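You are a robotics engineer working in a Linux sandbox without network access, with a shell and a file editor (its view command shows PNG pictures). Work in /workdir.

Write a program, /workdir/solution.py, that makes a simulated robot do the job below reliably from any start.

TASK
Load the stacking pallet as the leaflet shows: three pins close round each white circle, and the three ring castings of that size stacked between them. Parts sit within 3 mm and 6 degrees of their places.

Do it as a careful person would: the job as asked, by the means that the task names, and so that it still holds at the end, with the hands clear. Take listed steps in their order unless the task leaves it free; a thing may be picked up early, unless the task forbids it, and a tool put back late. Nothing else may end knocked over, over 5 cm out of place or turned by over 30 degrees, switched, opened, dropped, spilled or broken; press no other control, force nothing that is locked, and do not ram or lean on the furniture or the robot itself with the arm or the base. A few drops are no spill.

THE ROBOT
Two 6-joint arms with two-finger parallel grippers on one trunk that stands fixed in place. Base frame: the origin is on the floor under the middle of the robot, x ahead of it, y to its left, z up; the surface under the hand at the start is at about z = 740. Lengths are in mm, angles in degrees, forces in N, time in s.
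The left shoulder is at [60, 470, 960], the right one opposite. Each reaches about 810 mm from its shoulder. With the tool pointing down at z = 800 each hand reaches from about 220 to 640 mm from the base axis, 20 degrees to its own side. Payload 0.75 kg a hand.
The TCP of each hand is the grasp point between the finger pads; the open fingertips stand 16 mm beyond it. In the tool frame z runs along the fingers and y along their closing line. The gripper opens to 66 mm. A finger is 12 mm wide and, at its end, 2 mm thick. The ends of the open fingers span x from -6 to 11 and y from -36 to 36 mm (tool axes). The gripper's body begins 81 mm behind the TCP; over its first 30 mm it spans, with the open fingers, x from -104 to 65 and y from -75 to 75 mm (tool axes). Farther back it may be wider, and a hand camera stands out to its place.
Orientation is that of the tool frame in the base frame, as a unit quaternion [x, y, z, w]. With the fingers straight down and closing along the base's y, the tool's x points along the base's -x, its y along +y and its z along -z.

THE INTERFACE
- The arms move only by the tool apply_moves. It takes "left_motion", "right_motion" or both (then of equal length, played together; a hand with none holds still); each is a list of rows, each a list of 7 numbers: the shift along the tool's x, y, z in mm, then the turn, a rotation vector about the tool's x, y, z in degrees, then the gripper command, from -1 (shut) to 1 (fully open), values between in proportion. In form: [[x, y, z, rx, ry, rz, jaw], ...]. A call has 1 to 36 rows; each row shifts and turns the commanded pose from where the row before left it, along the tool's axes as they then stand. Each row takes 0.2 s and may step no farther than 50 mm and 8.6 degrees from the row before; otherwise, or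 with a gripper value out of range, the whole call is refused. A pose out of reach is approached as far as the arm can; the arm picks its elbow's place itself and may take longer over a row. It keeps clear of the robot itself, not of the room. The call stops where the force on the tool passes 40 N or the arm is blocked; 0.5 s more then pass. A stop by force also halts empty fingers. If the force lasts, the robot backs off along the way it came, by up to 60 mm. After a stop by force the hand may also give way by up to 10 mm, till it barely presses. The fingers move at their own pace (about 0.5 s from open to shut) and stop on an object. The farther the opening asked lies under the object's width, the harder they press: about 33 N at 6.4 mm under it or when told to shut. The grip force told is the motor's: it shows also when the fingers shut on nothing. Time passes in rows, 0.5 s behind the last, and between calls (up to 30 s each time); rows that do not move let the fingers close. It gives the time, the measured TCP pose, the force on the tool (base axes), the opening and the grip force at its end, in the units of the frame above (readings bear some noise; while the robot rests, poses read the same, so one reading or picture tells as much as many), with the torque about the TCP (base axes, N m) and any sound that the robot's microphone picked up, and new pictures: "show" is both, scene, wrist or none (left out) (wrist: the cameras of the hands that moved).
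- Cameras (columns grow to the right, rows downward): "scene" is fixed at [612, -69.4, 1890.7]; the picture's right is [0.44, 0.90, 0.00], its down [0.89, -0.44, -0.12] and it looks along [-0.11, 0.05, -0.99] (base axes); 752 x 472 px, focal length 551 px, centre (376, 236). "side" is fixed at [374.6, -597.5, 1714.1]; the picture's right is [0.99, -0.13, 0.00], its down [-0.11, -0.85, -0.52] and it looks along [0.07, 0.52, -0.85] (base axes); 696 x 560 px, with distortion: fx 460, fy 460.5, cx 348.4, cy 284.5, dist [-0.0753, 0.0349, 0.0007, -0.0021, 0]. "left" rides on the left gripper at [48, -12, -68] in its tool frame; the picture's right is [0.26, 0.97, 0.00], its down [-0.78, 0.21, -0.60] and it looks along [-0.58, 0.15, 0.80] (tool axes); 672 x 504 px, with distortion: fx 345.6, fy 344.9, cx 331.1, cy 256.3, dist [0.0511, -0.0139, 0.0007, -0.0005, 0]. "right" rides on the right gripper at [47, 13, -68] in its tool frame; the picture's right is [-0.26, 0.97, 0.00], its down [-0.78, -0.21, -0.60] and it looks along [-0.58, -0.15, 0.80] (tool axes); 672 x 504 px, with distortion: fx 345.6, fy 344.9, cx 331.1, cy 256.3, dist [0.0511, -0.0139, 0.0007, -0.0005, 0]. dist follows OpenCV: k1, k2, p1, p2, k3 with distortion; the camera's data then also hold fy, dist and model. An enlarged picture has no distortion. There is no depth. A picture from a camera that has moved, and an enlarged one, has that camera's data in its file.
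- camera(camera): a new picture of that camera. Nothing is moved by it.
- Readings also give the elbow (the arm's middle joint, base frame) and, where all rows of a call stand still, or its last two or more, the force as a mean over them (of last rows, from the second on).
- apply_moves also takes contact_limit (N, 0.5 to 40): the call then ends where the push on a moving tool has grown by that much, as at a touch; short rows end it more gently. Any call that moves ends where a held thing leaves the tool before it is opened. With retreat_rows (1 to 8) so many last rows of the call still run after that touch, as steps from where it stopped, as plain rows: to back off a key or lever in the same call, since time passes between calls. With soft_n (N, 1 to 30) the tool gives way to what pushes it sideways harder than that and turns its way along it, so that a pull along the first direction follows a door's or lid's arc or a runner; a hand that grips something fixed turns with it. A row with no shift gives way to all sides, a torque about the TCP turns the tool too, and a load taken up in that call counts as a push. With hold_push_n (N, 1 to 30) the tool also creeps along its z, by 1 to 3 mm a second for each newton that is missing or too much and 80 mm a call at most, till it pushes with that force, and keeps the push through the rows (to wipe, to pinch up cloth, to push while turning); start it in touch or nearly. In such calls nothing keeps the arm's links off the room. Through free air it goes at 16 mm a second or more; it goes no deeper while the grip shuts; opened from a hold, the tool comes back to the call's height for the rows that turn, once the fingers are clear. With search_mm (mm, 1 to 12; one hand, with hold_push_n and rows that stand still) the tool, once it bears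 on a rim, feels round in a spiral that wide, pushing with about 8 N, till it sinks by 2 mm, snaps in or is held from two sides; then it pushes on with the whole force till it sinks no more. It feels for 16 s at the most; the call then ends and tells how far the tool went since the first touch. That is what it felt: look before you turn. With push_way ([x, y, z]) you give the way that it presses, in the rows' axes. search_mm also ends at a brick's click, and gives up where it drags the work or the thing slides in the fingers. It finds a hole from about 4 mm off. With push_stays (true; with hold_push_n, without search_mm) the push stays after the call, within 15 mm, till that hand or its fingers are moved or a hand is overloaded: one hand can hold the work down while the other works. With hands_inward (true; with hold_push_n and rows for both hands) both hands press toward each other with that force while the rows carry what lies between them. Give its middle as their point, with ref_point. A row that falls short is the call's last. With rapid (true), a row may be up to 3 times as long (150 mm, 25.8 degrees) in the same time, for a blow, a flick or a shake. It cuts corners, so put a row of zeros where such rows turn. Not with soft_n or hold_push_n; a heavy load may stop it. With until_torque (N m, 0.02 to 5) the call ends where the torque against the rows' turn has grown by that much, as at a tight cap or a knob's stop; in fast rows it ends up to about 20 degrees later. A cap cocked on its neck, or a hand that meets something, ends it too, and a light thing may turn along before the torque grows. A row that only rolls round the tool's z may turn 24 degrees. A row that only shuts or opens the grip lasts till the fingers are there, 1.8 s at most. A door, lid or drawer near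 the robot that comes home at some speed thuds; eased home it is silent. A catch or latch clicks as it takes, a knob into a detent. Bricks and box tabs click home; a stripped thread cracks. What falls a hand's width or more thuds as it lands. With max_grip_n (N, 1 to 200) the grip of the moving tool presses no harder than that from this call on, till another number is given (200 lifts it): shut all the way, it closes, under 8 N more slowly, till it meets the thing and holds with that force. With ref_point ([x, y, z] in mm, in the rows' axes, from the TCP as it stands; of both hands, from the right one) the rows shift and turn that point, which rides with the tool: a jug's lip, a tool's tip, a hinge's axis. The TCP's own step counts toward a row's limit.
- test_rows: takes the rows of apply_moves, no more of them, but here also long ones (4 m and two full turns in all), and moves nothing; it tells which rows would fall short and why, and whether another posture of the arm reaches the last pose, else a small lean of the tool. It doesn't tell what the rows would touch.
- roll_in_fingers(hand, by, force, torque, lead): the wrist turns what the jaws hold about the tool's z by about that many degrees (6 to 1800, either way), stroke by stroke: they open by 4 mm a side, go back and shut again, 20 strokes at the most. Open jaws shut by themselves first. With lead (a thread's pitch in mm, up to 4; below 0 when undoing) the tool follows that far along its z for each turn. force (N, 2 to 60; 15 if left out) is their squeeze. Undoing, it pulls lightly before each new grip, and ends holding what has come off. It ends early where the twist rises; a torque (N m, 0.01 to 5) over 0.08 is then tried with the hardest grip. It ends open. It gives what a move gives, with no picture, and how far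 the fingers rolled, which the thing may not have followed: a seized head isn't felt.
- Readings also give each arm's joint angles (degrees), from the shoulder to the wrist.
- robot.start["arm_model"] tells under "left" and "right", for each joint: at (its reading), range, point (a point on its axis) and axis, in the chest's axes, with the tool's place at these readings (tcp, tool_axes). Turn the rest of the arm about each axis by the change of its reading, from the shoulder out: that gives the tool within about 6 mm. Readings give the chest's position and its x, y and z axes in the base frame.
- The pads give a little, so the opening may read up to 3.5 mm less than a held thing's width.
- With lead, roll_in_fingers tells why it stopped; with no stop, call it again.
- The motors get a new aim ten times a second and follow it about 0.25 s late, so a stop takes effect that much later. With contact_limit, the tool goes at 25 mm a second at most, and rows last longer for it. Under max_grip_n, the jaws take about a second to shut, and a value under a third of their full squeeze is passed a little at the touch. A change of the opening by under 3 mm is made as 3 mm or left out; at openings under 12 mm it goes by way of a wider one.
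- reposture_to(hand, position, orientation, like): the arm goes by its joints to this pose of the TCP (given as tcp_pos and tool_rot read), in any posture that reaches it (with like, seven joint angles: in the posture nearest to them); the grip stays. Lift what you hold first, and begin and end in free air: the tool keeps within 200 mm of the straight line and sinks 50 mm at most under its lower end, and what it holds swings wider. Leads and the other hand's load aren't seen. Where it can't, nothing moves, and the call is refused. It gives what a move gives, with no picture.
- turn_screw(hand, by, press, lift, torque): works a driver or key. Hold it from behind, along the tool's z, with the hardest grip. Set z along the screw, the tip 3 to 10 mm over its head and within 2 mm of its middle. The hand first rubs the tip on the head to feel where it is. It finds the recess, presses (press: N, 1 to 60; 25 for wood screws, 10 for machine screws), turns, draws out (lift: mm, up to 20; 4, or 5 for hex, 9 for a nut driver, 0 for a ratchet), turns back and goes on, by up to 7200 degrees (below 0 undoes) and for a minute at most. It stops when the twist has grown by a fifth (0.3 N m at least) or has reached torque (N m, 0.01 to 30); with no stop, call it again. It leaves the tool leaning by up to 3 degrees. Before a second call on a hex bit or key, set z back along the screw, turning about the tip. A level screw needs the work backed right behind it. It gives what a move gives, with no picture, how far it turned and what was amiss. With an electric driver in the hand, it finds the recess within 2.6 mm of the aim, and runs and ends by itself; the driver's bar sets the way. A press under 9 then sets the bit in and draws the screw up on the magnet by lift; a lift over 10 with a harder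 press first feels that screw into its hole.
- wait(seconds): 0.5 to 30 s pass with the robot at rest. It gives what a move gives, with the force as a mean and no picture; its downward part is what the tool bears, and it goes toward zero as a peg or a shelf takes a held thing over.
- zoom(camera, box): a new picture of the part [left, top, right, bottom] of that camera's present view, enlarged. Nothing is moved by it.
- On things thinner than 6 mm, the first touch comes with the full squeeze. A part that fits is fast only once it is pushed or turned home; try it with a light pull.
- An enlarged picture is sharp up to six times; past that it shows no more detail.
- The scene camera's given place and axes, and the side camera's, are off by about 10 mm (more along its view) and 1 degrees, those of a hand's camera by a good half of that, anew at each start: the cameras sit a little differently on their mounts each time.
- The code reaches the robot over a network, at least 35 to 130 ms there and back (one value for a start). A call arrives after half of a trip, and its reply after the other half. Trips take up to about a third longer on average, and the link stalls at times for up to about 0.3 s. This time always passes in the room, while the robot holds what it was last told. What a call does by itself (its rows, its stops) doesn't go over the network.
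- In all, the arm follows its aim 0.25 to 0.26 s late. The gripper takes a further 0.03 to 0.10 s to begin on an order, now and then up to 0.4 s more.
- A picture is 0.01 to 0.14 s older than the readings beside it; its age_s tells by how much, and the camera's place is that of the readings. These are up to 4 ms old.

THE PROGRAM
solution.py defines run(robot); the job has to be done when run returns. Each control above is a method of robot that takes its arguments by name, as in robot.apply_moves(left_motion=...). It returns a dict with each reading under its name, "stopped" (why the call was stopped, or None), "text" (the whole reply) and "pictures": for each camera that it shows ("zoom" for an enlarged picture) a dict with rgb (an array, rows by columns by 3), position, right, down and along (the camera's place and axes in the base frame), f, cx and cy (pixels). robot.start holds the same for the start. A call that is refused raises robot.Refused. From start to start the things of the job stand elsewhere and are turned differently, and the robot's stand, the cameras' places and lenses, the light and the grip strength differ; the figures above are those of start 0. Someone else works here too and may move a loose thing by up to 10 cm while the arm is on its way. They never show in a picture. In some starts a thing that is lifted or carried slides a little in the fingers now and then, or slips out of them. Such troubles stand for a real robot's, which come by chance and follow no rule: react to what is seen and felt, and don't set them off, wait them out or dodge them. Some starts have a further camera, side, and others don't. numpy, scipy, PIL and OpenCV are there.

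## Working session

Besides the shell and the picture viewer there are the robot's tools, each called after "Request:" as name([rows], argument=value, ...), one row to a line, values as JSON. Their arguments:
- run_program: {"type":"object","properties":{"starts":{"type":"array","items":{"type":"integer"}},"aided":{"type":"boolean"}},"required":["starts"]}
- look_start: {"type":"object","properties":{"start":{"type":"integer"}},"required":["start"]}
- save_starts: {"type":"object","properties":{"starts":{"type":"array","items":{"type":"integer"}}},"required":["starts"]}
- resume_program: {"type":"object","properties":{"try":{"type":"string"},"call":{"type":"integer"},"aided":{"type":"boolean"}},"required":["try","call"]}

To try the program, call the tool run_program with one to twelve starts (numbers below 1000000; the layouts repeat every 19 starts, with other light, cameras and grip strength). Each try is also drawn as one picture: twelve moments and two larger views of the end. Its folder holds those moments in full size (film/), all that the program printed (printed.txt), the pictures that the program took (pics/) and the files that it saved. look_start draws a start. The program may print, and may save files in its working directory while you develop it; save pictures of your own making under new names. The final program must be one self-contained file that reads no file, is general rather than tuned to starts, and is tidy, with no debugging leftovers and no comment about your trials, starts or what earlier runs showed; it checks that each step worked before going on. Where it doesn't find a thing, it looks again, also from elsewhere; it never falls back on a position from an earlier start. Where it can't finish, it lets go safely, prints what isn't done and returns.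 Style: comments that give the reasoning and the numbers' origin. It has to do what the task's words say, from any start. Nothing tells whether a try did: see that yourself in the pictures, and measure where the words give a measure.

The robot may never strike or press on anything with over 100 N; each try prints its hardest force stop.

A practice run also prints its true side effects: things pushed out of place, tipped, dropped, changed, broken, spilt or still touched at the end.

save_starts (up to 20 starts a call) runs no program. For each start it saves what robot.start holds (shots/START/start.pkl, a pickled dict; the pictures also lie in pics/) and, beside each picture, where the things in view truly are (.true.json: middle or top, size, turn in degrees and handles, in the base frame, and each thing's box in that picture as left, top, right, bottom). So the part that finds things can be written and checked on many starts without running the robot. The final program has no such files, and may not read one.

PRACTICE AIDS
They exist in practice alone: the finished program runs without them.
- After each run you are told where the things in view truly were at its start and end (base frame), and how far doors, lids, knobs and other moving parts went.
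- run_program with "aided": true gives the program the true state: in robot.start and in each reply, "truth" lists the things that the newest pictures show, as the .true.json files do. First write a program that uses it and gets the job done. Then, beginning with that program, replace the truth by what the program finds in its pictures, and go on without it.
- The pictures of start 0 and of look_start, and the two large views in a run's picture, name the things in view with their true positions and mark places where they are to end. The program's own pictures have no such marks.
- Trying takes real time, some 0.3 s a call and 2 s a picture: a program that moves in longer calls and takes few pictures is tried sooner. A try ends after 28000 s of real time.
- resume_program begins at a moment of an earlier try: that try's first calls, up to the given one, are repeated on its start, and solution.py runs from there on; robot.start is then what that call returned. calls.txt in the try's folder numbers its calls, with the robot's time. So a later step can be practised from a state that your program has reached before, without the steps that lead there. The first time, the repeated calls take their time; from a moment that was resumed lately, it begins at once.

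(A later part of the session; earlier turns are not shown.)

```bash
cd /workdir && cat arm.py plan.py; diff <(cat vis.py arm.py plan.py job.py | sed -E '/# DEV/ s/\bprint\(/dprint(/'; cat devhook.py) solution.py
```

```text
# ----------------------------------------------------------------------------
# An arm: soft joints with friction, and readings that are a little off.
# ----------------------------------------------------------------------------

class Trouble(Exception):
    """A step did not work; the message says what was seen or felt. lost_at: where a pin was last, if one has gone."""

    def __init__(self, message, lost_at=None):
        super().__init__(message)
        self.lost_at = lost_at


MAX_OPENING = 66.0
EMPTY_OPENING = 5.0  # the thinnest thing held, a small ring's wall, reads about 10
PARK_RADIUS, PARK_Z = 220.0, 1040.0
SAFE_Z = PINS_TOP_Z + 27  # with room for a held pin to slide, or a fallen one to stand on its spigot, and for the readings' error


def tool_axes(heading, tilt):
    """Fingers down, leaning `tilt` toward `heading`; the closing line stays level, the camera trails."""
    return rot(Z * heading) @ rot(Y * (np.pi - tilt))


def tilt_of(tool):
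    return np.arctan2(-tool[2, 0], -tool[2, 2])


class Arm:
    def __init__(self, robot, name):
        self.robot, self.name = robot, name
        model = robot.start["arm_model"][name]
        points = np.array(model["point"])
        self.shoulder = points[1] + robot.start["chest position"]
        self.outward = np.sign(self.shoulder[1])
        self.links = norm(np.diff([points[1], points[3], points[5], model["tcp"]], axis=0))
        self.hull = hull_of(hand_points(MAX_OPENING, -self.outward))
        self.take_readings(robot.start)
        # The shoulder's reading counts from the upper arm's main tube, not from the line to the elbow.
        self.shoulder_limit = np.radians(model["range"][1][1] - model["at"][1]) + self.joints(self.read)[1]

        self.jaw = MAX_OPENING
        self.part, self.hold = None, None  # the kind of part in the fingers, and the tool's pose in its frame
        self.leaflet = None
        self.eye = inv(Picture(robot.start["pictures"][name]).pose) @ self.read  # tool to camera

        # Rows are relative to the commanded pose, which isn't told, so it is tracked here.
        self.aim, self.in_step = None, False
        self.trim = np.zeros(6)  # what each joint's lead turned out to need beyond the expected
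        self.side = np.zeros(6)  # which way each joint last moved, -1 to 1

        # A Kalman filter learns from every picture how the true pose differs from the read one (see error_terms).
        sigma = np.r_[np.radians([2.5] * 6 + [1.5] * 4 + [2.0] * 3), np.diag(spread(1.0, 8.0)) ** 0.5,
                      np.diag(spread(0.7, 3.0)) ** 0.5, np.diag(spread(0.3, 1.0)) ** 0.5]
        self.error, self.error_covariance = np.zeros(len(sigma)), np.diag(sigma ** 2)
        self.last_seen = self.read

    def take_readings(self, reply):
        self.read = pose(Rotation.from_quat(reply[self.name + "_tool_rot"]).as_matrix(), reply[self.name + "_tcp_pos"])
        self.opening = reply[self.name + "_opening"]
        self.angles = reply[self.name + "_joint angles"]
        self.force = np.array(reply[self.name + "_contact_force"])  # DEV

    @property
    def load(self):
        return 0.0 if self.part is None else self.part.mass

    # -- Kinematics: waist, shoulder, elbow, and a wrist whose three axes meet.

    def joints(self, T):
        """The joint angles for a pose, or for an array of poses."""
        upper, fore, hand = self.links
        w = T[..., :3, 3] - T[..., :3, 2] * hand - self.shoulder
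        d = np.minimum(norm(w), upper + fore - 0.01)
        line = np.arctan2(norm(w[..., :2]), w[..., 2])
        a = line - np.arccos((upper ** 2 + d * d - fore ** 2) / (2 * upper * d))
        b = line + np.arccos((fore ** 2 + d * d - upper ** 2) / (2 * fore * d))
        waist = np.arctan2(w[..., 1], w[..., 0])
        side = np.stack([-np.sin(waist), np.cos(waist), 0 * waist], -1)
        along = np.stack([np.sin(b) * np.cos(waist), np.sin(b) * np.sin(waist), np.cos(b)], -1)
        R = np.stack([np.cross(side, along), side, along], -2) @ T[..., :3, :3]
        return np.stack([waist, a, b - a, np.arctan2(R[..., 1, 2], R[..., 0, 2]), np.arccos(np.clip(R[..., 2, 2], -1, 1)),
                         np.arctan2(R[..., 2, 1], -R[..., 2, 0])], -1)

    def chain(self, q):
        """The tool's pose, and the turn and shift (base axes, at the TCP) that each joint gives it."""
        T, axes, points = shift(self.shoulder), [], []
        for angle, axis, length in zip(q, (Z, Y, Y, Z, Y, Z), (0, *self.links[:2], 0, 0, self.links[2])):
            axes.append(T[:3, :3] @ axis)
            points.append(T[:3, 3])
            T = T @ pose(rot(axis * angle), 0) @ shift(Z * length)
        return T, np.vstack([np.transpose(axes), np.cross(axes, T[:3, 3] - np.array(points)).T])

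    def strain(self, T):
        """0 for an easy pose, 1 at the end of what the arm moves well in, 1.4 at the end of what it can do."""
        _, shoulder, elbow, forearm, wrist, hand = np.degrees(self.joints(T)).T
        return np.max([0 * elbow, (55 - elbow) / 30, 1 + (shoulder - np.degrees(self.shoulder_limit) + 4) / 10,
                       (elbow - 135) / 15, (40 - wrist) / 22, (wrist - 105) / 15, (abs(forearm) - 60) / 55,
                       (abs(hand) - 100) / 45, (300 - norm((T[..., :3, 3] - self.shoulder)[..., :2]).T) / 80], axis=0).T

    # -- Read and true poses

    def error_terms(self, T):
        """What may part the true pose from the read one, as columns of turn and shift at the TCP.

        An offset of each joint; the give of the pitch joints under the arm's weight and under a load;
        the place of the arm's base; that of the tool on the wrist; and a local remainder.
        """
        q = self.joints(T)
        J = self.chain(q)[1]
        upper, fore, hand = np.sin(q[1]), np.sin(q[1] + q[2]), np.hypot(T[0, 2], T[1, 2])
        weight = J[:, [1, 1, 2, 4]] * [upper, fore, fore, hand]
        load = J[:, [1, 2, 4]] * [upper + fore, fore, hand] * self.load / 2
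        return np.hstack([J, weight, load, adjoint(shift(self.shoulder - T[:3, 3])), adjoint(pose(T[:3, :3], 0)), np.eye(6)])

    def to_true(self, T):
        e = self.error_terms(T) @ self.error
        return pose(rot(e[:3]) @ T[:3, :3], T[:3, 3] + e[3:])

    def to_read(self, T):
        guess = T
        for _ in range(3):
            e = self.error_terms(guess) @ self.error
            guess = pose(rot(-e[:3]) @ T[:3, :3], T[:3, 3] - e[3:])
        return guess

    @property
    def tool(self):
        return self.to_true(self.read)

    @property
    def camera(self):
        return self.tool @ inv(self.eye)

    def doubt(self, part):
        """How unsure the camera's pose is, as the covariance of the part's pose in its own frame."""
        # The remainder drifts as the arm moves: about 1 mm and 0.3 degrees over a hand's width.
        moved = difference(self.last_seen, self.read)
        way = min(norm(moved[3:]) / 100 + norm(moved[:3]) / 0.5, 3.0)
        self.error_covariance[-6:, -6:] += spread(0.3, 1.0) * (way + 0.02)
        self.last_seen = self.read
        H = self.error_terms(self.read)
        return carried(inv(part) @ shift(self.tool[:3, 3]), H @ self.error_covariance @ H.T)

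    def learn(self, part, fit, part_doubt=0.0):
        """Take in that the part, whose pose is known to within part_doubt, was seen at fit.pose."""
        seen, expected = part @ inv(fit.pose) @ self.eye, self.tool
        surprise = np.r_[rotvec(seen[:3, :3] @ expected[:3, :3].T), seen[:3, 3] - expected[:3, 3]]
        # The readings' own steps are 0.1 degrees and 0.1 mm.
        noise = carried(shift(-expected[:3, 3]) @ part, fit.covariance + part_doubt) + spread(0.1, 0.15)
        H, P = self.error_terms(self.read), self.error_covariance
        gain = P @ H.T @ np.linalg.inv(H @ P @ H.T + noise)
        self.error, self.error_covariance = self.error + gain @ surprise, P - gain @ H @ P

    def bearing(self, point):
        return np.arctan2(*(point - self.shoulder)[1::-1])

    def overview(self, point, heading, tilt):
        """A pose from which the camera has some 70 mm round a point in view, clear of the fingers.

        For a far point the hand stays back: in a stretched arm the joints' friction reads as a great force.
        """
        T = pose(tool_axes(heading, tilt), point) @ shift(-Z * 160)
        poses = [shift(-around(back, np.degrees(self.bearing(point)))) @ T for back in range(0, 121, 20)]
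        return min(poses, key=lambda U: max(self.strain(self.to_read(U)), 0.8))

    def look(self):
        pic = Picture(self.robot.camera(camera=self.name)["pictures"][self.name])
        # The pads give, so round a part the fingers stand a little wider than they read.
        hide_fingers(pic, self.eye, self.opening + 2 * (self.part is not None))
        return pic

    # -- Moving

    def lead(self, q):
        """By how much the command must differ from the joints' place, for weight and for friction (measured).

        The friction is taken at three quarters of its size: falling short is soon mended, overshooting swings on.
        """
        upper, fore, hand = np.sin(q[1]), np.sin(q[1] + q[2]), np.sin(q[1] + q[2] + q[4])
        own = np.array([0, 0.5 + 1.1 * upper, 0.55 * fore, 0, 0, 0])
        extra = np.array([0, 0.64 * (upper + fore) + 0.42 * hand, 0.74 * fore + 0.5 * hand, 0, 3.0 * hand, 0])
        friction = np.array([0.22, 0.33 + 0.33 * abs(upper), 0.27, 0.08, 0.0, 0.1])
        return np.radians(friction * self.side - own - extra * self.load) + self.trim

    def send(self, rows):
        """Play rows; False if the call was cut short."""
        command = 2 * self.jaw / MAX_OPENING - 1
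        for k in range(0, len(rows), 36):
            try:
                reply = self.robot.apply_moves(**{self.name + "_motion": [[*map(float, row), command] for row in rows[k:k + 36]]})
                self.take_readings(reply)
                cut = reply["stopped"] or "short" in reply["text"]
                self.reply = reply  # DEV
                if cut: print("CUT", self.name, str(reply["stopped"])[:90], [l for l in reply["text"].split("\n") if "short" in l], self.opening, self.read[:3, 3])  # DEV
            except self.robot.Refused:
                cut = True
                print("REFUSED")  # DEV
            empty = self.part is not None and self.opening < EMPTY_OPENING
            if cut or empty:
                self.aim, self.in_step = None, False
            if empty:
                lost, self.part = self.part, None
                raise Trouble("the %s slipped out of the %s hand" % (lost.name, self.name), self.tool[:3, 3] if lost is PIN else None)
            if cut:
                return False
        return True

    def take_command(self):
        """Give an absolute command, a little above where the tool is; after it the commanded pose is known."""
        q = self.joints(shift(Z * 3) @ self.read)
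        self.trim = np.zeros(6)
        self.aim = self.chain(q + self.lead(q))[0]
        try:
            self.take_readings(self.robot.reposture_to(hand=self.name, position=self.aim[:3, 3].tolist(), like=list(self.angles),
                                                       orientation=Rotation.from_matrix(self.aim[:3, :3]).as_quat().tolist()))
        except self.robot.Refused as e:
            print("REFUSED", e)  # DEV
            # The estimate will do until the next travel.
            return
        self.in_step = True
        self.retrim()

    def retrim(self):
        q = self.joints(self.read)
        self.trim = self.trim + wrap(self.joints(self.aim) - q) - self.lead(q)

    def follow(self, path, free=True):
        """Lead the tool through these read poses, one a row.

        free: nothing is touched at the end, so what is missing there belongs to the next move's lead.
        """
        before = self.joints(self.read)
        if self.aim is None:
            # After a stop the command is set back to about where the tool is.
            self.aim = self.chain(before + self.lead(before))[0]
        rows = []
        if self.strain(np.array(path)).max() > 1.4: print("STRAIN", self.name, self.strain(np.array(path)).max(), np.degrees(self.joints(path[self.strain(np.array(path)).argmax()])), path[-1][:3, 3])  # DEV
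        for T in path:
            q = self.joints(T)
            self.side = np.clip(self.side + wrap(q - before) / np.radians(0.15), -1, 1)
            before, aim = q, self.chain(q + self.lead(q))[0]
            whole = difference(self.aim, aim)
            for left in range(int(max(norm(whole[3:]) / 49, np.degrees(norm(whole[:3])) / 8.3)) + 1, 0, -1):
                # Tiny rows drift; in whole tenths the robot plays exactly what is tracked here.
                step = difference(self.aim, aim) / left
                rows.append(np.round(np.r_[step[3:], np.degrees(step[:3])], 1))
                self.aim = self.aim @ pose(rot(np.radians(rows[-1][3:])), rows[-1][:3])
        if not self.send(rows + [np.zeros(6)]):
            raise Trouble("the %s arm was stopped on its way" % self.name)
        if free:
            self.retrim()

    def line(self, T, speed=15.0, free=True):
        """Straight to a true pose, at about `speed` mm a row, easing out so that the joints don't coast on."""
        start, goal = self.read, self.to_read(T)
        step = difference(start, goal)
        n = int(max(norm(step[3:]), norm(step[:3]) * 300) / speed * 1.3) + 1
        self.follow([start @ twist(step * np.sin(np.pi / 2 * k / n)) for k in range(1, n + 1)], free)

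    def offset(self, T, point):
        """How far a point of the tool is from where it would be at T (base axes)."""
        return apply(self.tool, point) - apply(T, point)

    def settle(self, T, point, within, speed, tries=4):
        """Go to a true pose in free air and correct until the point is `within` mm of its place across."""
        for _ in range(tries):
            self.line(T, speed)
            d = self.offset(T, point)
            if norm(d[:2]) < within and abs(d[2]) < 3 and norm(difference(self.tool, T)[:3]) < np.radians(1.2):
                break

    def touch_down(self, T):
        """Lower the tool to a true pose, and on until it rests on something: trailing by 5 mm, it presses with about 2 N."""
        for depth in (6, 10, 14, 18):
            self.line(shift(-Z * depth) @ T, 4, free=False)
            print("  touch", depth, self.offset(T, GRIP_POINT))  # DEV
            if self.offset(T, GRIP_POINT)[2] + depth > 5:
                break

    def grip(self, opening):
        self.jaw = opening
        self.send([np.zeros(6)])

    def let_go(self, opening):
        """Open the fingers. In the same row the command drops what bore the load and pressed on the part, or the hand would spring."""
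        self.part, self.jaw, self.side = None, opening, np.zeros(6)
        self.follow([self.read], free=False)

    def outer_points(self, T):
        """The corners of the hand and of what it holds, for a pose or an array of poses."""
        points = self.hull if self.part is None else np.vstack([self.hull, apply(inv(self.hold), self.part.hull)])
        return points @ T[..., :3, :3].swapaxes(-1, -2) + T[..., None, :3, 3]

    def lowest(self, T):
        return self.outer_points(T)[:, 2].min()

    def into_leaflet(self, T):
        """How far the hand would have to draw back to keep 20 mm from the leaflet."""
        if self.leaflet is None:
            return np.zeros(T.shape[:-2])
        x, y, z = np.moveaxis(apply(inv(self.leaflet), self.outer_points(T)), -1, 0)
        return np.max(x + 20 - z / np.tan(LEAFLET_SLOPE) - 3 * np.maximum(abs(y) - LEAFLET_HALF - 20, 0), axis=-1, initial=0)

    def raised(self, T):
        return shift(Z * max(SAFE_Z - self.lowest(T), 0)) @ T

    def backed(self, T):
        """Leaning 30 degrees at most and drawn back along the fingers to above the pins: the camera has the place in view."""
        T = T @ pose(rot(Y * (tilt_of(T) - np.clip(tilt_of(T), -np.pi / 6, np.pi / 6))), 0)
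        return T @ shift(Z * max(SAFE_Z - self.lowest(T), 0) / T[2, 2])

    def travel(self, T):
        """To a true pose: straight up to above the pins, over by the joints, and straight down."""
        if not self.in_step:
            if self.lowest(self.tool) < SAFE_Z - 10:
                self.line(self.raised(self.tool))
            self.take_command()
        corners = [self.read] + [self.to_read(U) for U in (self.raised(self.tool), self.raised(T), T)]
        floor = min(self.lowest(corners[1]), self.lowest(corners[2]))
        path = []
        for leg, (A, B) in enumerate(zip(corners, corners[1:])):
            a, b, step = self.joints(A), self.joints(B), difference(A, B)
            rows = max(norm(step[3:]) / 30, np.degrees(np.abs(b - a).max()) / 5)
            n = int(rows * 1.3) + 2 if rows > 0.05 else 0
            for share in (1 - np.cos(np.pi * np.arange(1, n + 1) / max(n, 1))) / 2:
                if leg == 1:
                    U = self.chain(a + (b - a) * share)[0]
                    U = shift(Z * max(floor - self.lowest(U), 0)) @ U
                    path.append(shift(-X * min(self.into_leaflet(U), norm(step[3:]) * min(share, 1 - share))) @ U)
                else:
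                    path.append(A @ twist(step * share))
        if path:
            self.follow(path)

    def park(self):
        """Folded and swung 60 degrees outward: clear of the other arm, and of the scene camera's view of the mat."""
        bearing = self.outward * 60
        place = self.shoulder * [1, 1, 0] + around(PARK_RADIUS, bearing) + Z * PARK_Z
        if norm(self.read[:3, 3] - place) > 30:
            self.travel(self.to_true(pose(tool_axes(np.radians(bearing), 0), place)))


# ----------------------------------------------------------------------------
# Planning: which arm, leaning how far and which way, has room and reach.
# ----------------------------------------------------------------------------

PICK_GAP = 19.0  # the fingers stand this much wider than what they are to take
LYING_GAP = 11.0  # a pin that lies may be close to a wall
RELEASE_GAP = 8.0  # they open by this much to let go; there is little room between the pins
TILTS = np.radians(np.r_[0:24:6, 24:49:3])  # at 52 degrees the hand's camera would be as low as the fingertips
FINGER_CORNER = np.array([8.8, 0.0, 16.0])  # the lowest corner of leaning fingers (tool frame)


def pin_hold(tilt, depth):
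    """The tool's pose in a pin's frame, with the pads' middle this far below the top."""
    R = tool_axes(0, tilt)
    return pose(R, [0, 0, -depth] - R @ GRIP_POINT)


class Part:
    """A pin (size None) or a ring (size 0 to 2).

    holds: the ways to hold it while it is upright, each as the tool's pose in its frame and a cost (see best_stance).
    """

    def __init__(self, name, size, radius, height):
        self.name, self.size, self.radius, self.height = name, size, radius, height
        self.bore = 0.0 if size is None else BORE_R[size]
        self.mass = 7.2e-6 * np.pi * (radius ** 2 - self.bore ** 2) * height  # kg, of iron
        rim = around(radius, np.arange(16) * 22.5)
        self.hull = np.vstack([rim, rim - Z * height])
        # Convex pieces that cover the part with a millimetre to spare, and leave a ring's bore open.
        self.pieces = [self.hull * [1.15, 1.15, 1]] if size is None else [
            np.vstack([around(r, [a, a + 20]) - Z * z for r in (self.bore - 1, radius + 1.5) for z in (0, height)]) for a in range(0, 360, 20)]
        self.holds = []
        for tilt in TILTS:
            R, cost = tool_axes(0, tilt), 1.5 * (1 - np.cos(tilt))  # other things alike, an upright hand is better
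            if size is None:
                # On the straight part of the shank; the deeper hold leaves more of it should the pin slide.
                self.holds += [(pin_hold(tilt, 26), cost), (pin_hold(tilt, 20), cost + 0.7)]
                continue
            # By the wall, the fingertips level with the underside. A leaning finger crosses the bore on a
            # slant, so it goes in ahead of the middle; leaning too far, it no longer lies flat on the wall.
            if height * np.tan(tilt + 0.2) < self.bore:
                for side in (1, -1):
                    corner = [8 * np.tan(tilt) - 5 * np.cos(2 * tilt), side * (radius + self.bore) / 2, 0.5 - height]
                    self.holds.append((pose(R, corner - R @ FINGER_CORNER), cost))
            # Across the outside, if the fingers open that far: this reaches farthest, the more so with the very tips.
            if 2 * radius < MAX_OPENING - 5 and tilt > np.radians(25):
                self.holds += [(pose(R, [x, 0, 0.5 - height] - R @ FINGER_CORNER), cost + extra) for x, extra in ((-1, 1), (-10, 4))]

    def by_wall(self, hold):
        return self.bore > 0 and abs(hold[1, 3]) > self.bore / 2

    def opening(self, hold, gap=0.0):
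        """The fingers' opening round the part, held so, with this gap."""
        return min((self.radius - self.bore if self.by_wall(hold) else 2 * self.radius) + gap, MAX_OPENING)


PIN = Part("pin", None, PIN_R, PIN_LENGTH)
RINGS = [Part(name + " ring", size, RING_R[size], RING_H) for size, name in enumerate(("large", "medium", "small"))]

# A pin that lies is taken from above, so at about 90 degrees to its axis, with the hand's camera over its spigot
# (angles above 0) or over its top. The nearer to its top and to 45 degrees, the easier it is to stand it up.
LYING_HOLDS = [(pin_hold(np.radians(side * angle), depth), 0.0) for side in (1, -1)
               for depth, angles in ((20, range(42, 133, 6)), (33, range(54, 133, 12)), (46, range(54, 133, 12))) for angle in angles]


def box_points(xs, ys, zs, step=7.0):
    lines = [np.linspace(a, b, int(abs(b - a) / step) + 2) for a, b in (xs, ys, zs)]
    grid = np.stack(np.meshgrid(*lines, indexing="ij"), -1)
    shell = np.ones(grid.shape[:3], bool)
    shell[1:-1, 1:-1, 1:-1] = False
    return grid[shell]


@lru_cache(maxsize=None)
def hand_points(opening, camera_side):
    """Points on the gripper's surface (tool frame): fingers, their carriages, rail, housing and camera."""
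    parts = [box_points((-35, 40), (-75, 75), (-111, -75)), box_points((-104, -35), (-30, 30), (-150, -81), 10.0),
             box_points((38, 68), (-2 * camera_side, 27 * camera_side), (-111, -61), 5.0)]
    for side in (1, -1):
        parts.append(box_points((-27, 33), (side * opening / 2, side * (opening / 2 + 28)), (-81, -50)))
        for z in np.arange(16, -50, -3.0):
            a, b, d, c = finger_shape(opening, side, [z])
            parts += [np.linspace(p, q, int(norm(q - p) / 3) + 1, endpoint=False) for p, q in ((a, b), (b, c), (c, d), (d, a))]
    return np.vstack(parts)


class Ground:
    """Maps (1 mm cells) of the height that the hand must stay above, with all things grown by each margin."""
    MARGINS = (1.5, 3.5, 9.0)
    CORNER, SHAPE = np.array([100, -760]), (850, 1520)

    def __init__(self, slabs, pins, rings):
        """slabs: corners of flat tops. pins: middles of tops. rings: (part, middle of the top)."""
        maps = []
        for margin in self.MARGINS:
            heights = np.full(self.SHAPE, TABLE_Z, np.float32)
            things = [(corners[0, 2], corners, 0, 0) for corners in slabs]
            things += [(p[2] + margin - 2, p, PIN_R + margin, -1) for p in pins]
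            things += [(p[2], p, (part.radius + part.bore) / 2, part.radius - part.bore + 2 * margin)
                       for part, p in rings]
            for top, place, radius, width in sorted(things, key=lambda thing: thing[0]):
                cells = np.round((place[..., :2] - self.CORNER)[..., ::-1] * 16).astype(np.int32)
                if radius:
                    cv2.circle(heights, cells.tolist(), round(radius * 16), float(top), round(width), shift=4)
                else:
                    cv2.fillConvexPoly(heights, cells, float(top), shift=4)
                    cv2.polylines(heights, [cells], True, float(top), round(2 * margin), shift=4)
            maps.append(heights)
        self.heights = np.stack(maps, -1)

    def is_free(self, xy, radius):
        cells = np.round(xy + np.vstack([around(r, np.arange(0, 360, 10)) for r in np.arange(radius, 0, -8)])[:, :2] - self.CORNER).astype(int)
        return self.heights[cells[:, 0], cells[:, 1], -1].max() <= TABLE_Z

    def shortfall(self, tools, points):
        """For each tool pose (they differ in heading only) and each margin, by how much the hand is too low."""
        i, j = np.maximum(tools[0, :2, 3] - self.CORNER - 200, 0).astype(int)
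        points = points[apply(tools[0], points)[:, 2] < self.heights[i:i + 400:4, j:j + 400:4, -1].max()]
        at = points @ tools[:, :3, :3].transpose(0, 2, 1) + tools[:, None, :3, 3]
        cells = np.clip(np.round(at[..., :2] - self.CORNER).astype(int), 0, np.subtract(self.SHAPE, 1))
        return np.max(self.heights[cells[..., 0], cells[..., 1]] - at[..., 2:], axis=1, initial=0)


Stance = namedtuple("Stance", "cost place drop")

TURNS = np.radians(np.arange(-120, 121, 4))  # of the hand's heading from the arm's
TURN_POSES = np.array([flat_pose(0, 0, 0, turn) for turn in TURNS])


def best_stance(arm, ground, hold, place, openings, may_drop, most_strain, setbacks):
    """How the arm best has a part, held so, at this place: its pose, or its point if it may be turned about the vertical.

    may_drop: how far above the place the hand may have to stop for want of room.
    setbacks: how often this step has gone wrong; each time other arms, places, leans and headings are favoured.
    """
    turns, places = np.zeros(1), place[None]
    if place.ndim == 1:
        turns, places = TURNS, flat_pose(*place, arm.bearing(place)) @ TURN_POSES
    tools = places @ hold
    radial = tools[len(tools) // 2]
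    strain = np.max([arm.strain(tools @ inv(radial) @ arm.to_read(T)) for T in (radial, arm.raised(radial), arm.backed(radial))], axis=0)
    easy = np.flatnonzero(strain < most_strain)
    easy = easy[arm.into_leaflet(tools[easy]) == 0]
    if len(easy) == 0:
        return Stance(np.inf, None, 0.0)
    low = ground.shortfall(tools[easy], np.vstack([hand_points(opening, -arm.outward) for opening in openings]))
    drop = np.minimum(low[:, 1], may_drop)
    low = np.clip(low - drop[:, None], 0, 10)
    # Counted alike: an arm at half its strain, a margin of 3.5 mm not kept, and a fall of 4 mm.
    cost = 4 * strain[easy] ** 2 + low @ [0, 0.1, 0.04] + drop / 4 + 0.1 * turns[easy] ** 2
    cost += min(setbacks, 3) * 0.3 * (1 + np.sin(2.4 * setbacks + arm.outward + places[0, 1, 3] / 40 + 5 * tilt_of(hold) + 3 * turns[easy]))
    cost[low[:, 0] > 0] = np.inf
    best = cost.argmin()
    return Stance(cost[best], places[easy[best]], drop[best])
2012c2012
<         for allowed in (1.8, 1.8, 2.2, 2.5, np.inf):
---
>         for allowed in (1.0, 1.8, 2.2, 2.5, np.inf):
```

Request:
run_program(starts=[3,6,9,1,8,12,14,17])

```text
start 3: the program ran to its end; ended at 1253 s after 626 calls; force stops 0; side effects: none; picture: runs/025_start3/film.png
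truly, at the start (base frame, mm): locating pin middle [302.0, -293.0, 781.0], turned -65.0 degrees; locating pin middle [320.0, -333.0, 781.0], turned -65.0 degrees; locating pin middle [338.0, -373.0, 781.0], turned -65.0 degrees; locating pin middle [342.0, -275.0, 781.0], turned -65.0 degrees; locating pin middle [360.0, -315.0, 781.0], turned -65.0 degrees; locating pin middle [378.0, -355.0, 781.0], turned -65.0 degrees; locating pin middle [382.0, -257.0, 781.0], turned -65.0 degrees; locating pin middle [400.0, -297.0, 781.0], turned -65.0 degrees; locating pin middle [418.0, -337.0, 781.0], turned -65.0 degrees; large ring casting middle [413.0, 155.0, 748.0], turned -82.0 degrees; large ring casting middle [580.0, 285.0, 748.0], turned -50.0 degrees; large ring casting middle [443.0, -524.0, 748.0], turned 16.0 degrees; medium ring casting middle [406.0, 274.0, 748.0], turned -99.0 degrees; medium ring casting middle [594.0, 138.0, 748.0], turned 98.0 degrees; medium ring casting middle [593.0, -533.0, 748.0], turned -22.0 degrees; small ring casting middle [730.0, 266.0, 748.0], turned -72.0 degrees
truly, at the end (base frame, mm): locating pin middle [558.0, -215.0, 784.0], turned 3.0 degrees; locating pin middle [501.0, -248.0, 784.0], turned -63.0 degrees; locating pin middle [498.0, -67.0, 784.0], turned 34.0 degrees; locating pin middle [495.0, 56.0, 784.0], turned 35.0 degrees; locating pin middle [501.0, -182.0, 784.0], turned -2.0 degrees; locating pin middle [565.0, -106.0, 784.0], turned 33.0 degrees; locating pin middle [571.0, 12.0, 784.0], turned 34.0 degrees; locating pin middle [498.0, -144.0, 784.0], turned -22.0 degrees; locating pin middle [495.0, -32.0, 784.0], turned 33.0 degrees; large ring casting middle [520.0, 13.0, 788.0], turned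 -31.0 degrees; large ring casting middle [522.0, 11.0, 772.0], turned -31.0 degrees; large ring casting middle [520.0, 12.0, 804.0], turned 149.0 degrees; medium ring casting middle [521.0, -104.0, 788.0], turned -93.0 degrees; medium ring casting middle [520.0, -107.0, 804.0], turned -25.0 degrees; medium ring casting middle [520.0, -106.0, 772.0], turned 63.0 degrees; small ring casting middle [520.0, -216.0, 804.0], turned 138.0 degrees
RECENTRE large ring (0, 0) [0.2 1.7 0. ] cost 4.5
RECENTRE medium ring (1, 0) [ 0.7 -0.8 -0. ] cost 0.8
RECENTRE medium ring (1, 1) [ 0.3  1.1 -0. ] cost 0.1
RECENTRE medium ring (1, 1) [ 1.2  3.3 -0. ] cost 0.1
RECENTRE medium ring (1, 1) [ 0.6  2.2 -0. ] cost 0.1
RECENTRE small ring (2, 2) [-1.7 -0.7 -0. ] cost 0.0
END 18

start 6: the program ran to its end; ended at 1454 s after 734 calls; force stops 0; side effects: none; picture: runs/025_start6/film.png
truly, at the start (base frame, mm): locating pin middle [357.0, -230.0, 781.0], turned -92.0 degrees; locating pin middle [356.0, -274.0, 781.0], turned -92.0 degrees; locating pin middle [355.0, -318.0, 781.0], turned -92.0 degrees; locating pin middle [401.0, -231.0, 781.0], turned -92.0 degrees; locating pin middle [400.0, -275.0, 781.0], turned -92.0 degrees; locating pin middle [399.0, -319.0, 781.0], turned -92.0 degrees; locating pin middle [445.0, -232.0, 781.0], turned -92.0 degrees; locating pin middle [444.0, -276.0, 781.0], turned -92.0 degrees; locating pin middle [443.0, -320.0, 781.0], turned -92.0 degrees; large ring casting middle [394.0, 152.0, 748.0], turned -64.0 degrees; large ring casting middle [576.0, 432.0, 748.0], turned -65.0 degrees; large ring casting middle [423.0, -435.0, 748.0], turned 77.0 degrees; medium ring casting middle [449.0, 295.0, 748.0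], turned -78.0 degrees; medium ring casting middle [571.0, 300.0, 748.0], turned 155.0 degrees; medium ring casting middle [568.0, -412.0, 748.0], turned -23.0 degrees; small ring casting middle [730.0, 366.0, 748.0], turned -27.0 degrees
truly, at the end (base frame, mm): locating pin middle [571.0, 112.0, 784.0], turned 11.0 degrees; locating pin middle [565.0, -6.0, 784.0], turned -33.0 degrees; locating pin middle [558.0, -115.0, 784.0], turned -25.0 degrees; locating pin middle [495.0, 155.0, 784.0], turned -28.0 degrees; locating pin middle [497.0, 33.0, 784.0], turned -12.0 degrees; locating pin middle [501.0, -82.0, 784.0], turned -10.0 degrees; locating pin middle [495.0, 68.0, 784.0], turned -21.0 degrees; locating pin middle [498.0, -45.0, 784.0], turned -17.0 degrees; locating pin middle [501.0, -148.0, 784.0], turned -59.0 degrees; large ring casting middle [523.0, 111.0, 788.0], turned -106.0 degrees; large ring casting middle [521.0, 113.0, 772.0], turned -133.0 degrees; large ring casting middle [520.0, 113.0, 804.0], turned 174.0 degrees; medium ring casting middle [521.0, -1.0, 804.0], turned -143.0 degrees; medium ring casting middle [520.0, -4.0, 788.0], turned 81.0 degrees; medium ring casting middle [520.0, -4.0, 772.0], turned 86.0 degrees; small ring casting middle [520.0, -115.0, 788.0], turned 11.0 degrees
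RECENTRE large ring (0, 1) [ 0.6 -1.1 -0. ] cost 0.1
RECENTRE large ring (0, 1) [ 2.8 -2.8 -0. ] cost 0.1
RECENTRE large ring (0, 1) [ 2.3 -0.9 -0. ] cost 0.1
RECENTRE medium ring (1, 0) [ 1.  -0.6 -0. ] cost 8.2
RECENTRE medium ring (1, 1) [-0.2  1.7 -0. ] cost 1.6
RECENTRE medium ring (1, 1) [ 2.   3.5 -0. ] cost 1.7
RECENTRE medium ring (1, 1) [ 1.9  3.7 -0. ] cost 1.7
RECENTRE medium ring (1, 2) [ 1.3 -0.  -0. ] cost 0.5
RECENTRE medium ring (1, 2) [ 1.7  5.3 -0. ] cost 0.5
RECENTRE medium ring (1, 2) [ 0.9  3.1 -0. ] cost 0.5
RECENTRE medium ring (1, 2) [ 1.4  4.1 -0. ] cost 0.5
Not done: a medium ring lies 4.0 mm from its place
RECENTRE small ring (2, 0) [-0.6 -1.3 -0. ] cost 1.0
END 18

start 9: the program ran to its end; ended at 1340 s after 668 calls; force stops 0; side effects: none; picture: runs/025_start9/film.png
truly, at the start (base frame, mm): locating pin middle [318.0, -164.0, 781.0], turned -67.0 degrees; locating pin middle [336.0, -204.0, 781.0], turned -67.0 degrees; locating pin middle [353.0, -245.0, 781.0], turned -67.0 degrees; locating pin middle [359.0, -147.0, 781.0], turned -67.0 degrees; locating pin middle [376.0, -187.0, 781.0], turned -67.0 degrees; locating pin middle [394.0, -227.0, 781.0], turned -67.0 degrees; locating pin middle [399.0, -129.0, 781.0], turned -67.0 degrees; locating pin middle [417.0, -170.0, 781.0], turned -67.0 degrees; locating pin middle [434.0, -210.0, 781.0], turned -67.0 degrees; large ring casting middle [408.0, 264.0, 748.0], turned -116.0 degrees; large ring casting middle [575.0, 414.0, 748.0], turned -17.0 degrees; large ring casting middle [384.0, -369.0, 748.0], turned 12.0 degrees; medium ring casting middle [347.0, 390.0, 748.0], turned -100.0 degrees; medium ring casting middle [535.0, 245.0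, 748.0], turned -20.0 degrees; medium ring casting middle [646.0, -385.0, 748.0], turned -123.0 degrees; small ring casting middle [714.0, 420.0, 748.0], turned -74.0 degrees
truly, at the end (base frame, mm): locating pin middle [495.0, 68.0, 784.0], turned -7.0 degrees; locating pin middle [565.0, -6.0, 784.0], turned -11.0 degrees; locating pin middle [559.0, -115.0, 784.0], turned -6.0 degrees; locating pin middle [495.0, 155.0, 784.0], turned -68.0 degrees; locating pin middle [498.0, 33.0, 784.0], turned -13.0 degrees; locating pin middle [501.0, -82.0, 784.0], turned 5.0 degrees; locating pin middle [570.0, 112.0, 784.0], turned -56.0 degrees; locating pin middle [498.0, -44.0, 784.0], turned -12.0 degrees; locating pin middle [501.0, -148.0, 784.0], turned -68.0 degrees; large ring casting middle [520.0, 111.0, 788.0], turned -50.0 degrees; large ring casting middle [520.0, 113.0, 772.0], turned -38.0 degrees; large ring casting middle [522.0, 112.0, 804.0], turned 85.0 degrees; medium ring casting middle [521.0, -5.0, 804.0], turned -51.0 degrees; medium ring casting middle [522.0, -3.0, 788.0], turned 30.0 degrees; medium ring casting middle [521.0, -7.0, 772.0], turned -41.0 degrees; small ring casting middle [521.0, -114.0, 804.0], turned 140.0 degrees
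RETRY
RECENTRE large ring (0, 0) [ 0.  -1.4 -0. ] cost 0.4
RECENTRE large ring (0, 0) [ 0.3 -2.  -0. ] cost 0.4
RECENTRE large ring (0, 0) [ 1.3 -2.  -0. ] cost 0.4
RECENTRE large ring (0, 2) [ 1.7 -1.  -0. ] cost 0.1
RECENTRE large ring (0, 2) [ 2.3 -0.8 -0. ] cost 0.1
RETRY
RECENTRE medium ring (1, 1) [ 0.8 -1.9 -0. ] cost 1.9
RECENTRE medium ring (1, 1) [ 2.6  3.3 -0. ] cost 2.0
RECENTRE medium ring (1, 1) [ 2.7  4.1 -0. ] cost 2.0
RECENTRE medium ring (1, 1) [ 1.5  3.1 -0. ] cost 2.0
Not done: a medium ring lies 4.0 mm from its place
RECENTRE small ring (2, 1) [ 0.2 -1.5 -0. ] cost 0.8
END 18

start 1: the program ran to its end; ended at 1310 s after 626 calls; force stops 0; side effects: none; picture: runs/025_start1/film.png
truly, at the start (base frame, mm): locating pin middle [452.0, -223.0, 781.0], turned -82.0 degrees; locating pin middle [459.0, -267.0, 781.0], turned -82.0 degrees; locating pin middle [465.0, -310.0, 781.0], turned -82.0 degrees; locating pin middle [496.0, -217.0, 781.0], turned -82.0 degrees; locating pin middle [502.0, -261.0, 781.0], turned -82.0 degrees; locating pin middle [508.0, -304.0, 781.0], turned -82.0 degrees; locating pin middle [540.0, -211.0, 781.0], turned -82.0 degrees; locating pin middle [546.0, -254.0, 781.0], turned -82.0 degrees; locating pin middle [552.0, -298.0, 781.0], turned -82.0 degrees; large ring casting middle [436.0, 231.0, 748.0], turned -90.0 degrees; large ring casting middle [580.0, 385.0, 748.0], turned -50.0 degrees; large ring casting middle [464.0, -443.0, 748.0], turned -102.0 degrees; medium ring casting middle [329.0, 381.0, 748.0], turned -76.0 degrees; medium ring casting middle [546.0, 243.0, 748.0], turned -38.0 degrees; medium ring casting middle [650.0, -405.0, 748.0], turned -37.0 degrees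; small ring casting middle [751.0, 392.0, 748.0], turned -85.0 degrees
truly, at the end (base frame, mm): locating pin middle [571.0, 112.0, 784.0], turned 2.0 degrees; locating pin middle [565.0, -6.0, 784.0], turned -11.0 degrees; locating pin middle [558.0, -115.0, 784.0], turned -8.0 degrees; locating pin middle [495.0, 156.0, 784.0], turned 40.0 degrees; locating pin middle [497.0, 33.0, 784.0], turned -14.0 degrees; locating pin middle [501.0, -148.0, 784.0], turned -67.0 degrees; locating pin middle [495.0, 69.0, 784.0], turned -15.0 degrees; locating pin middle [498.0, -44.0, 784.0], turned -10.0 degrees; locating pin middle [501.0, -82.0, 784.0], turned -32.0 degrees; large ring casting middle [520.0, 112.0, 788.0], turned -40.0 degrees; large ring casting middle [520.0, 112.0, 772.0], turned -108.0 degrees; large ring casting middle [520.0, 113.0, 804.0], turned -30.0 degrees; medium ring casting middle [520.0, -5.0, 804.0], turned 22.0 degrees; medium ring casting middle [522.0, -2.0, 788.0], turned 4.0 degrees; medium ring casting middle [520.0, -6.0, 772.0], turned 61.0 degrees; small ring casting middle [519.0, -115.0, 788.0], turned -132.0 degrees
RETRY
Setback: the medium ring is not where it was
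RECENTRE medium ring (1, 1) [ 1.1  0.3 -0. ] cost 1.6
RECENTRE medium ring (1, 1) [ 1.6  2.8 -0. ] cost 1.7
RECENTRE medium ring (1, 1) [ 1.6  2.5 -0. ] cost 1.8
RECENTRE medium ring (1, 1) [ 1.5  4.3 -0. ] cost 1.8
Not done: a medium ring lies 4.3 mm from its place
END 18

start 8: the program ran to its end; ended at 1157 s after 543 calls; force stops 0; side effects: none; picture: runs/025_start8/film.png
truly, at the start (base frame, mm): locating pin middle [337.0, -213.0, 781.0], turned -63.0 degrees; locating pin middle [357.0, -253.0, 781.0], turned -63.0 degrees; locating pin middle [377.0, -292.0, 781.0], turned -63.0 degrees; locating pin middle [376.0, -193.0, 781.0], turned -63.0 degrees; locating pin middle [396.0, -232.0, 781.0], turned -63.0 degrees; locating pin middle [416.0, -272.0, 781.0], turned -63.0 degrees; locating pin middle [415.0, -173.0, 781.0], turned -63.0 degrees; locating pin middle [435.0, -212.0, 781.0], turned -63.0 degrees; locating pin middle [455.0, -251.0, 781.0], turned -63.0 degrees; large ring casting middle [352.0, 166.0, 748.0], turned -173.0 degrees; large ring casting middle [577.0, 427.0, 748.0], turned -44.0 degrees; large ring casting middle [438.0, -430.0, 748.0], turned 6.0 degrees; medium ring casting middle [330.0, 353.0, 748.0], turned -60.0 degrees; medium ring casting middle [501.0, 217.0, 748.0], turned -73.0 degrees; medium ring casting middle [662.0, -398.0, 748.0], turned -10.0 degrees; small ring casting middle [704.0, 414.0, 748.0], turned -64.0 degrees
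truly, at the end (base frame, mm): locating pin middle [570.0, 112.0, 784.0], turned 30.0 degrees; locating pin middle [564.0, -6.0, 784.0], turned -6.0 degrees; locating pin middle [559.0, -115.0, 784.0], turned 8.0 degrees; locating pin middle [495.0, 156.0, 784.0], turned -9.0 degrees; locating pin middle [498.0, 33.0, 784.0], turned 8.0 degrees; locating pin middle [501.0, -82.0, 784.0], turned 14.0 degrees; locating pin middle [495.0, 69.0, 784.0], turned -7.0 degrees; locating pin middle [498.0, -44.0, 784.0], turned 17.0 degrees; locating pin middle [501.0, -148.0, 784.0], turned -48.0 degrees; large ring casting middle [521.0, 112.0, 788.0], turned -83.0 degrees; large ring casting middle [520.0, 112.0, 772.0], turned -115.0 degrees; large ring casting middle [521.0, 113.0, 804.0], turned 94.0 degrees; medium ring casting middle [519.0, -5.0, 804.0], turned 61.0 degrees; medium ring casting middle [520.0, -6.0, 788.0], turned -47.0 degrees; medium ring casting middle [520.0, -6.0, 772.0], turned 19.0 degrees; small ring casting middle [521.0, -114.0, 788.0], turned -137.0 degrees
CUT left stopped in row 8 (left hand): the held thing left the tool; the commanded pose is now the  [] 0.0 [335.2  20.5 877.1]
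Setback: the large ring slipped out of the left hand
END 18

start 12: the program ran to its end; ended at 1198 s after 590 calls; force stops 0; side effects: none; picture: runs/025_start12/film.png
truly, at the start (base frame, mm): locating pin middle [322.0, -189.0, 781.0], turned -52.0 degrees; locating pin middle [349.0, -224.0, 781.0], turned -52.0 degrees; locating pin middle [376.0, -259.0, 781.0], turned -52.0 degrees; locating pin middle [356.0, -162.0, 781.0], turned -52.0 degrees; locating pin middle [383.0, -197.0, 781.0], turned -52.0 degrees; locating pin middle [410.0, -232.0, 781.0], turned -52.0 degrees; locating pin middle [391.0, -135.0, 781.0], turned -52.0 degrees; locating pin middle [418.0, -170.0, 781.0], turned -52.0 degrees; locating pin middle [445.0, -205.0, 781.0], turned -52.0 degrees; large ring casting middle [379.0, 192.0, 748.0], turned -81.0 degrees; large ring casting middle [579.0, 420.0, 748.0], turned 11.0 degrees; large ring casting middle [373.0, -394.0, 748.0], turned -8.0 degrees; medium ring casting middle [330.0, 325.0, 748.0], turned -116.0 degrees; medium ring casting middle [592.0, 244.0, 748.0], turned -165.0 degrees; medium ring casting middle [607.0, -391.0, 748.0], turned -38.0 degrees; small ring casting middle [762.0, 381.0, 748.0], turned -85.0 degrees
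truly, at the end (base frame, mm): locating pin middle [495.0, 69.0, 784.0], turned 15.0 degrees; locating pin middle [558.0, -115.0, 784.0], turned -126.0 degrees; locating pin middle [498.0, 32.0, 784.0], turned -97.0 degrees; locating pin middle [495.0, 156.0, 784.0], turned -59.0 degrees; locating pin middle [501.0, -82.0, 784.0], turned -103.0 degrees; locating pin middle [498.0, -44.0, 784.0], turned -102.0 degrees; locating pin middle [571.0, 112.0, 784.0], turned 34.0 degrees; locating pin middle [501.0, -148.0, 784.0], turned -71.0 degrees; locating pin middle [564.0, -6.0, 784.0], turned -135.0 degrees; large ring casting middle [521.0, 111.0, 788.0], turned -16.0 degrees; large ring casting middle [520.0, 111.0, 772.0], turned -55.0 degrees; large ring casting middle [521.0, 112.0, 804.0], turned 13.0 degrees; medium ring casting middle [521.0, -6.0, 804.0], turned -160.0 degrees; medium ring casting middle [520.0, -6.0, 788.0], turned -158.0 degrees; medium ring casting middle [521.0, -4.0, 772.0], turned 72.0 degrees; small ring casting middle [521.0, -116.0, 804.0], turned 133.0 degrees
RECENTRE large ring (0, 0) [ 1.7  0.1 -0. ] cost 0.3
RECENTRE large ring (0, 0) [ 1.9 -1.4 -0. ] cost 0.3
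RECENTRE medium ring (1, 0) [ 0.7 -1.7  0. ] cost 8.7
RECENTRE medium ring (1, 0) [ 2.  3. -0.] cost 8.7
RECENTRE medium ring (1, 0) [ 1.2  2.1 -0. ] cost 8.7
RETRY
RETRY
END 18

start 14: the program ran to its end; ended at 1202 s after 567 calls; force stops 0; side effects: none; picture: runs/025_start14/film.png
truly, at the start (base frame, mm): locating pin middle [390.0, -203.0, 781.0], turned -107.0 degrees; locating pin middle [377.0, -245.0, 781.0], turned -107.0 degrees; locating pin middle [365.0, -287.0, 781.0], turned -107.0 degrees; locating pin middle [432.0, -215.0, 781.0], turned -107.0 degrees; locating pin middle [419.0, -257.0, 781.0], turned -107.0 degrees; locating pin middle [407.0, -300.0, 781.0], turned -107.0 degrees; locating pin middle [474.0, -228.0, 781.0], turned -107.0 degrees; locating pin middle [462.0, -270.0, 781.0], turned -107.0 degrees; locating pin middle [449.0, -312.0, 781.0], turned -107.0 degrees; large ring casting middle [337.0, 224.0, 748.0], turned -71.0 degrees; large ring casting middle [574.0, 407.0, 748.0], turned -60.0 degrees; large ring casting middle [474.0, -405.0, 748.0], turned -11.0 degrees; medium ring casting middle [362.0, 360.0, 748.0], turned -94.0 degrees; medium ring casting middle [464.0, 300.0, 748.0], turned -89.0 degrees; medium ring casting middle [651.0, -413.0, 748.0], turned -25.0 degrees; small ring casting middle [709.0, 377.0, 748.0], turned -115.0 degrees
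truly, at the end (base frame, mm): locating pin middle [501.0, -82.0, 784.0], turned -154.0 degrees; locating pin middle [501.0, -148.0, 784.0], turned -139.0 degrees; locating pin middle [559.0, -115.0, 784.0], turned -170.0 degrees; locating pin middle [565.0, -6.0, 784.0], turned -54.0 degrees; locating pin middle [498.0, 32.0, 784.0], turned -141.0 degrees; locating pin middle [498.0, -44.0, 784.0], turned -171.0 degrees; locating pin middle [495.0, 69.0, 784.0], turned -154.0 degrees; locating pin middle [495.0, 155.0, 784.0], turned -108.0 degrees; locating pin middle [570.0, 112.0, 784.0], turned -152.0 degrees; large ring casting middle [521.0, 112.0, 788.0], turned -163.0 degrees; large ring casting middle [520.0, 112.0, 772.0], turned -138.0 degrees; large ring casting middle [520.0, 112.0, 804.0], turned 104.0 degrees; medium ring casting middle [520.0, -6.0, 804.0], turned 153.0 degrees; medium ring casting middle [520.0, -6.0, 788.0], turned 165.0 degrees; medium ring casting middle [520.0, -6.0, 772.0], turned 70.0 degrees; small ring casting middle [521.0, -116.0, 804.0], turned -133.0 degrees
RECENTRE small ring (2, 0) [-1.  -0.6 -0. ] cost 1.2
RECENTRE small ring (2, 0) [ 0.5  2.  -0. ] cost 1.3
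END 18

start 17: the program ran to its end; ended at 1309 s after 652 calls; force stops 0; side effects: none; picture: runs/025_start17/film.png
truly, at the start (base frame, mm): locating pin middle [353.0, -185.0, 781.0], turned -115.0 degrees; locating pin middle [334.0, -224.0, 781.0], turned -115.0 degrees; locating pin middle [315.0, -264.0, 781.0], turned -115.0 degrees; locating pin middle [393.0, -204.0, 781.0], turned -115.0 degrees; locating pin middle [374.0, -243.0, 781.0], turned -115.0 degrees; locating pin middle [355.0, -283.0, 781.0], turned -115.0 degrees; locating pin middle [433.0, -223.0, 781.0], turned -115.0 degrees; locating pin middle [414.0, -262.0, 781.0], turned -115.0 degrees; locating pin middle [395.0, -302.0, 781.0], turned -115.0 degrees; large ring casting middle [423.0, 215.0, 748.0], turned -61.0 degrees; large ring casting middle [563.0, 447.0, 748.0], turned -87.0 degrees; large ring casting middle [404.0, -403.0, 748.0], turned 100.0 degrees; medium ring casting middle [444.0, 378.0, 748.0], turned -72.0 degrees; medium ring casting middle [554.0, 332.0, 748.0], turned -81.0 degrees; medium ring casting middle [511.0, -399.0, 748.0], turned -10.0 degrees; small ring casting middle [781.0, 373.0, 748.0], turned -122.0 degrees
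truly, at the end (base frame, mm): locating pin middle [495.0, 156.0, 784.0], turned -138.0 degrees; locating pin middle [501.0, -148.0, 784.0], turned -174.0 degrees; locating pin middle [501.0, -82.0, 784.0], turned 167.0 degrees; locating pin middle [558.0, -115.0, 784.0], turned -69.0 degrees; locating pin middle [498.0, -44.0, 784.0], turned -168.0 degrees; locating pin middle [497.0, 33.0, 784.0], turned -147.0 degrees; locating pin middle [565.0, -6.0, 784.0], turned -168.0 degrees; locating pin middle [495.0, 68.0, 784.0], turned -154.0 degrees; locating pin middle [570.0, 112.0, 784.0], turned -135.0 degrees; large ring casting middle [521.0, 112.0, 788.0], turned -3.0 degrees; large ring casting middle [521.0, 111.0, 772.0], turned -178.0 degrees; large ring casting middle [521.0, 112.0, 804.0], turned -177.0 degrees; medium ring casting middle [523.0, 0.0, 804.0], turned -4.0 degrees; medium ring casting middle [520.0, -4.0, 788.0], turned -177.0 degrees; medium ring casting middle [521.0, -6.0, 772.0], turned 101.0 degrees; small ring casting middle [520.0, -116.0, 804.0], turned 39.0 degrees
RECENTRE large ring (0, 0) [-0.7  1.1 -0. ] cost 0.3
RETRY
RECENTRE medium ring (1, 2) [-0.   1.1 -0. ] cost 0.5
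RECENTRE medium ring (1, 2) [ 0.5  3.7 -0. ] cost 0.5
RECENTRE medium ring (1, 2) [ 2.1  4.6 -0. ] cost 0.5
RECENTRE medium ring (1, 2) [ 1.7  2.6 -0. ] cost 0.5
Not done: a medium ring lies 6.2 mm from its place
RECENTRE small ring (2, 0) [-1.5 -1.3 -0. ] cost 1.9
RECENTRE small ring (2, 0) [ 1.1  2.2 -0. ] cost 1.9
END 18
```

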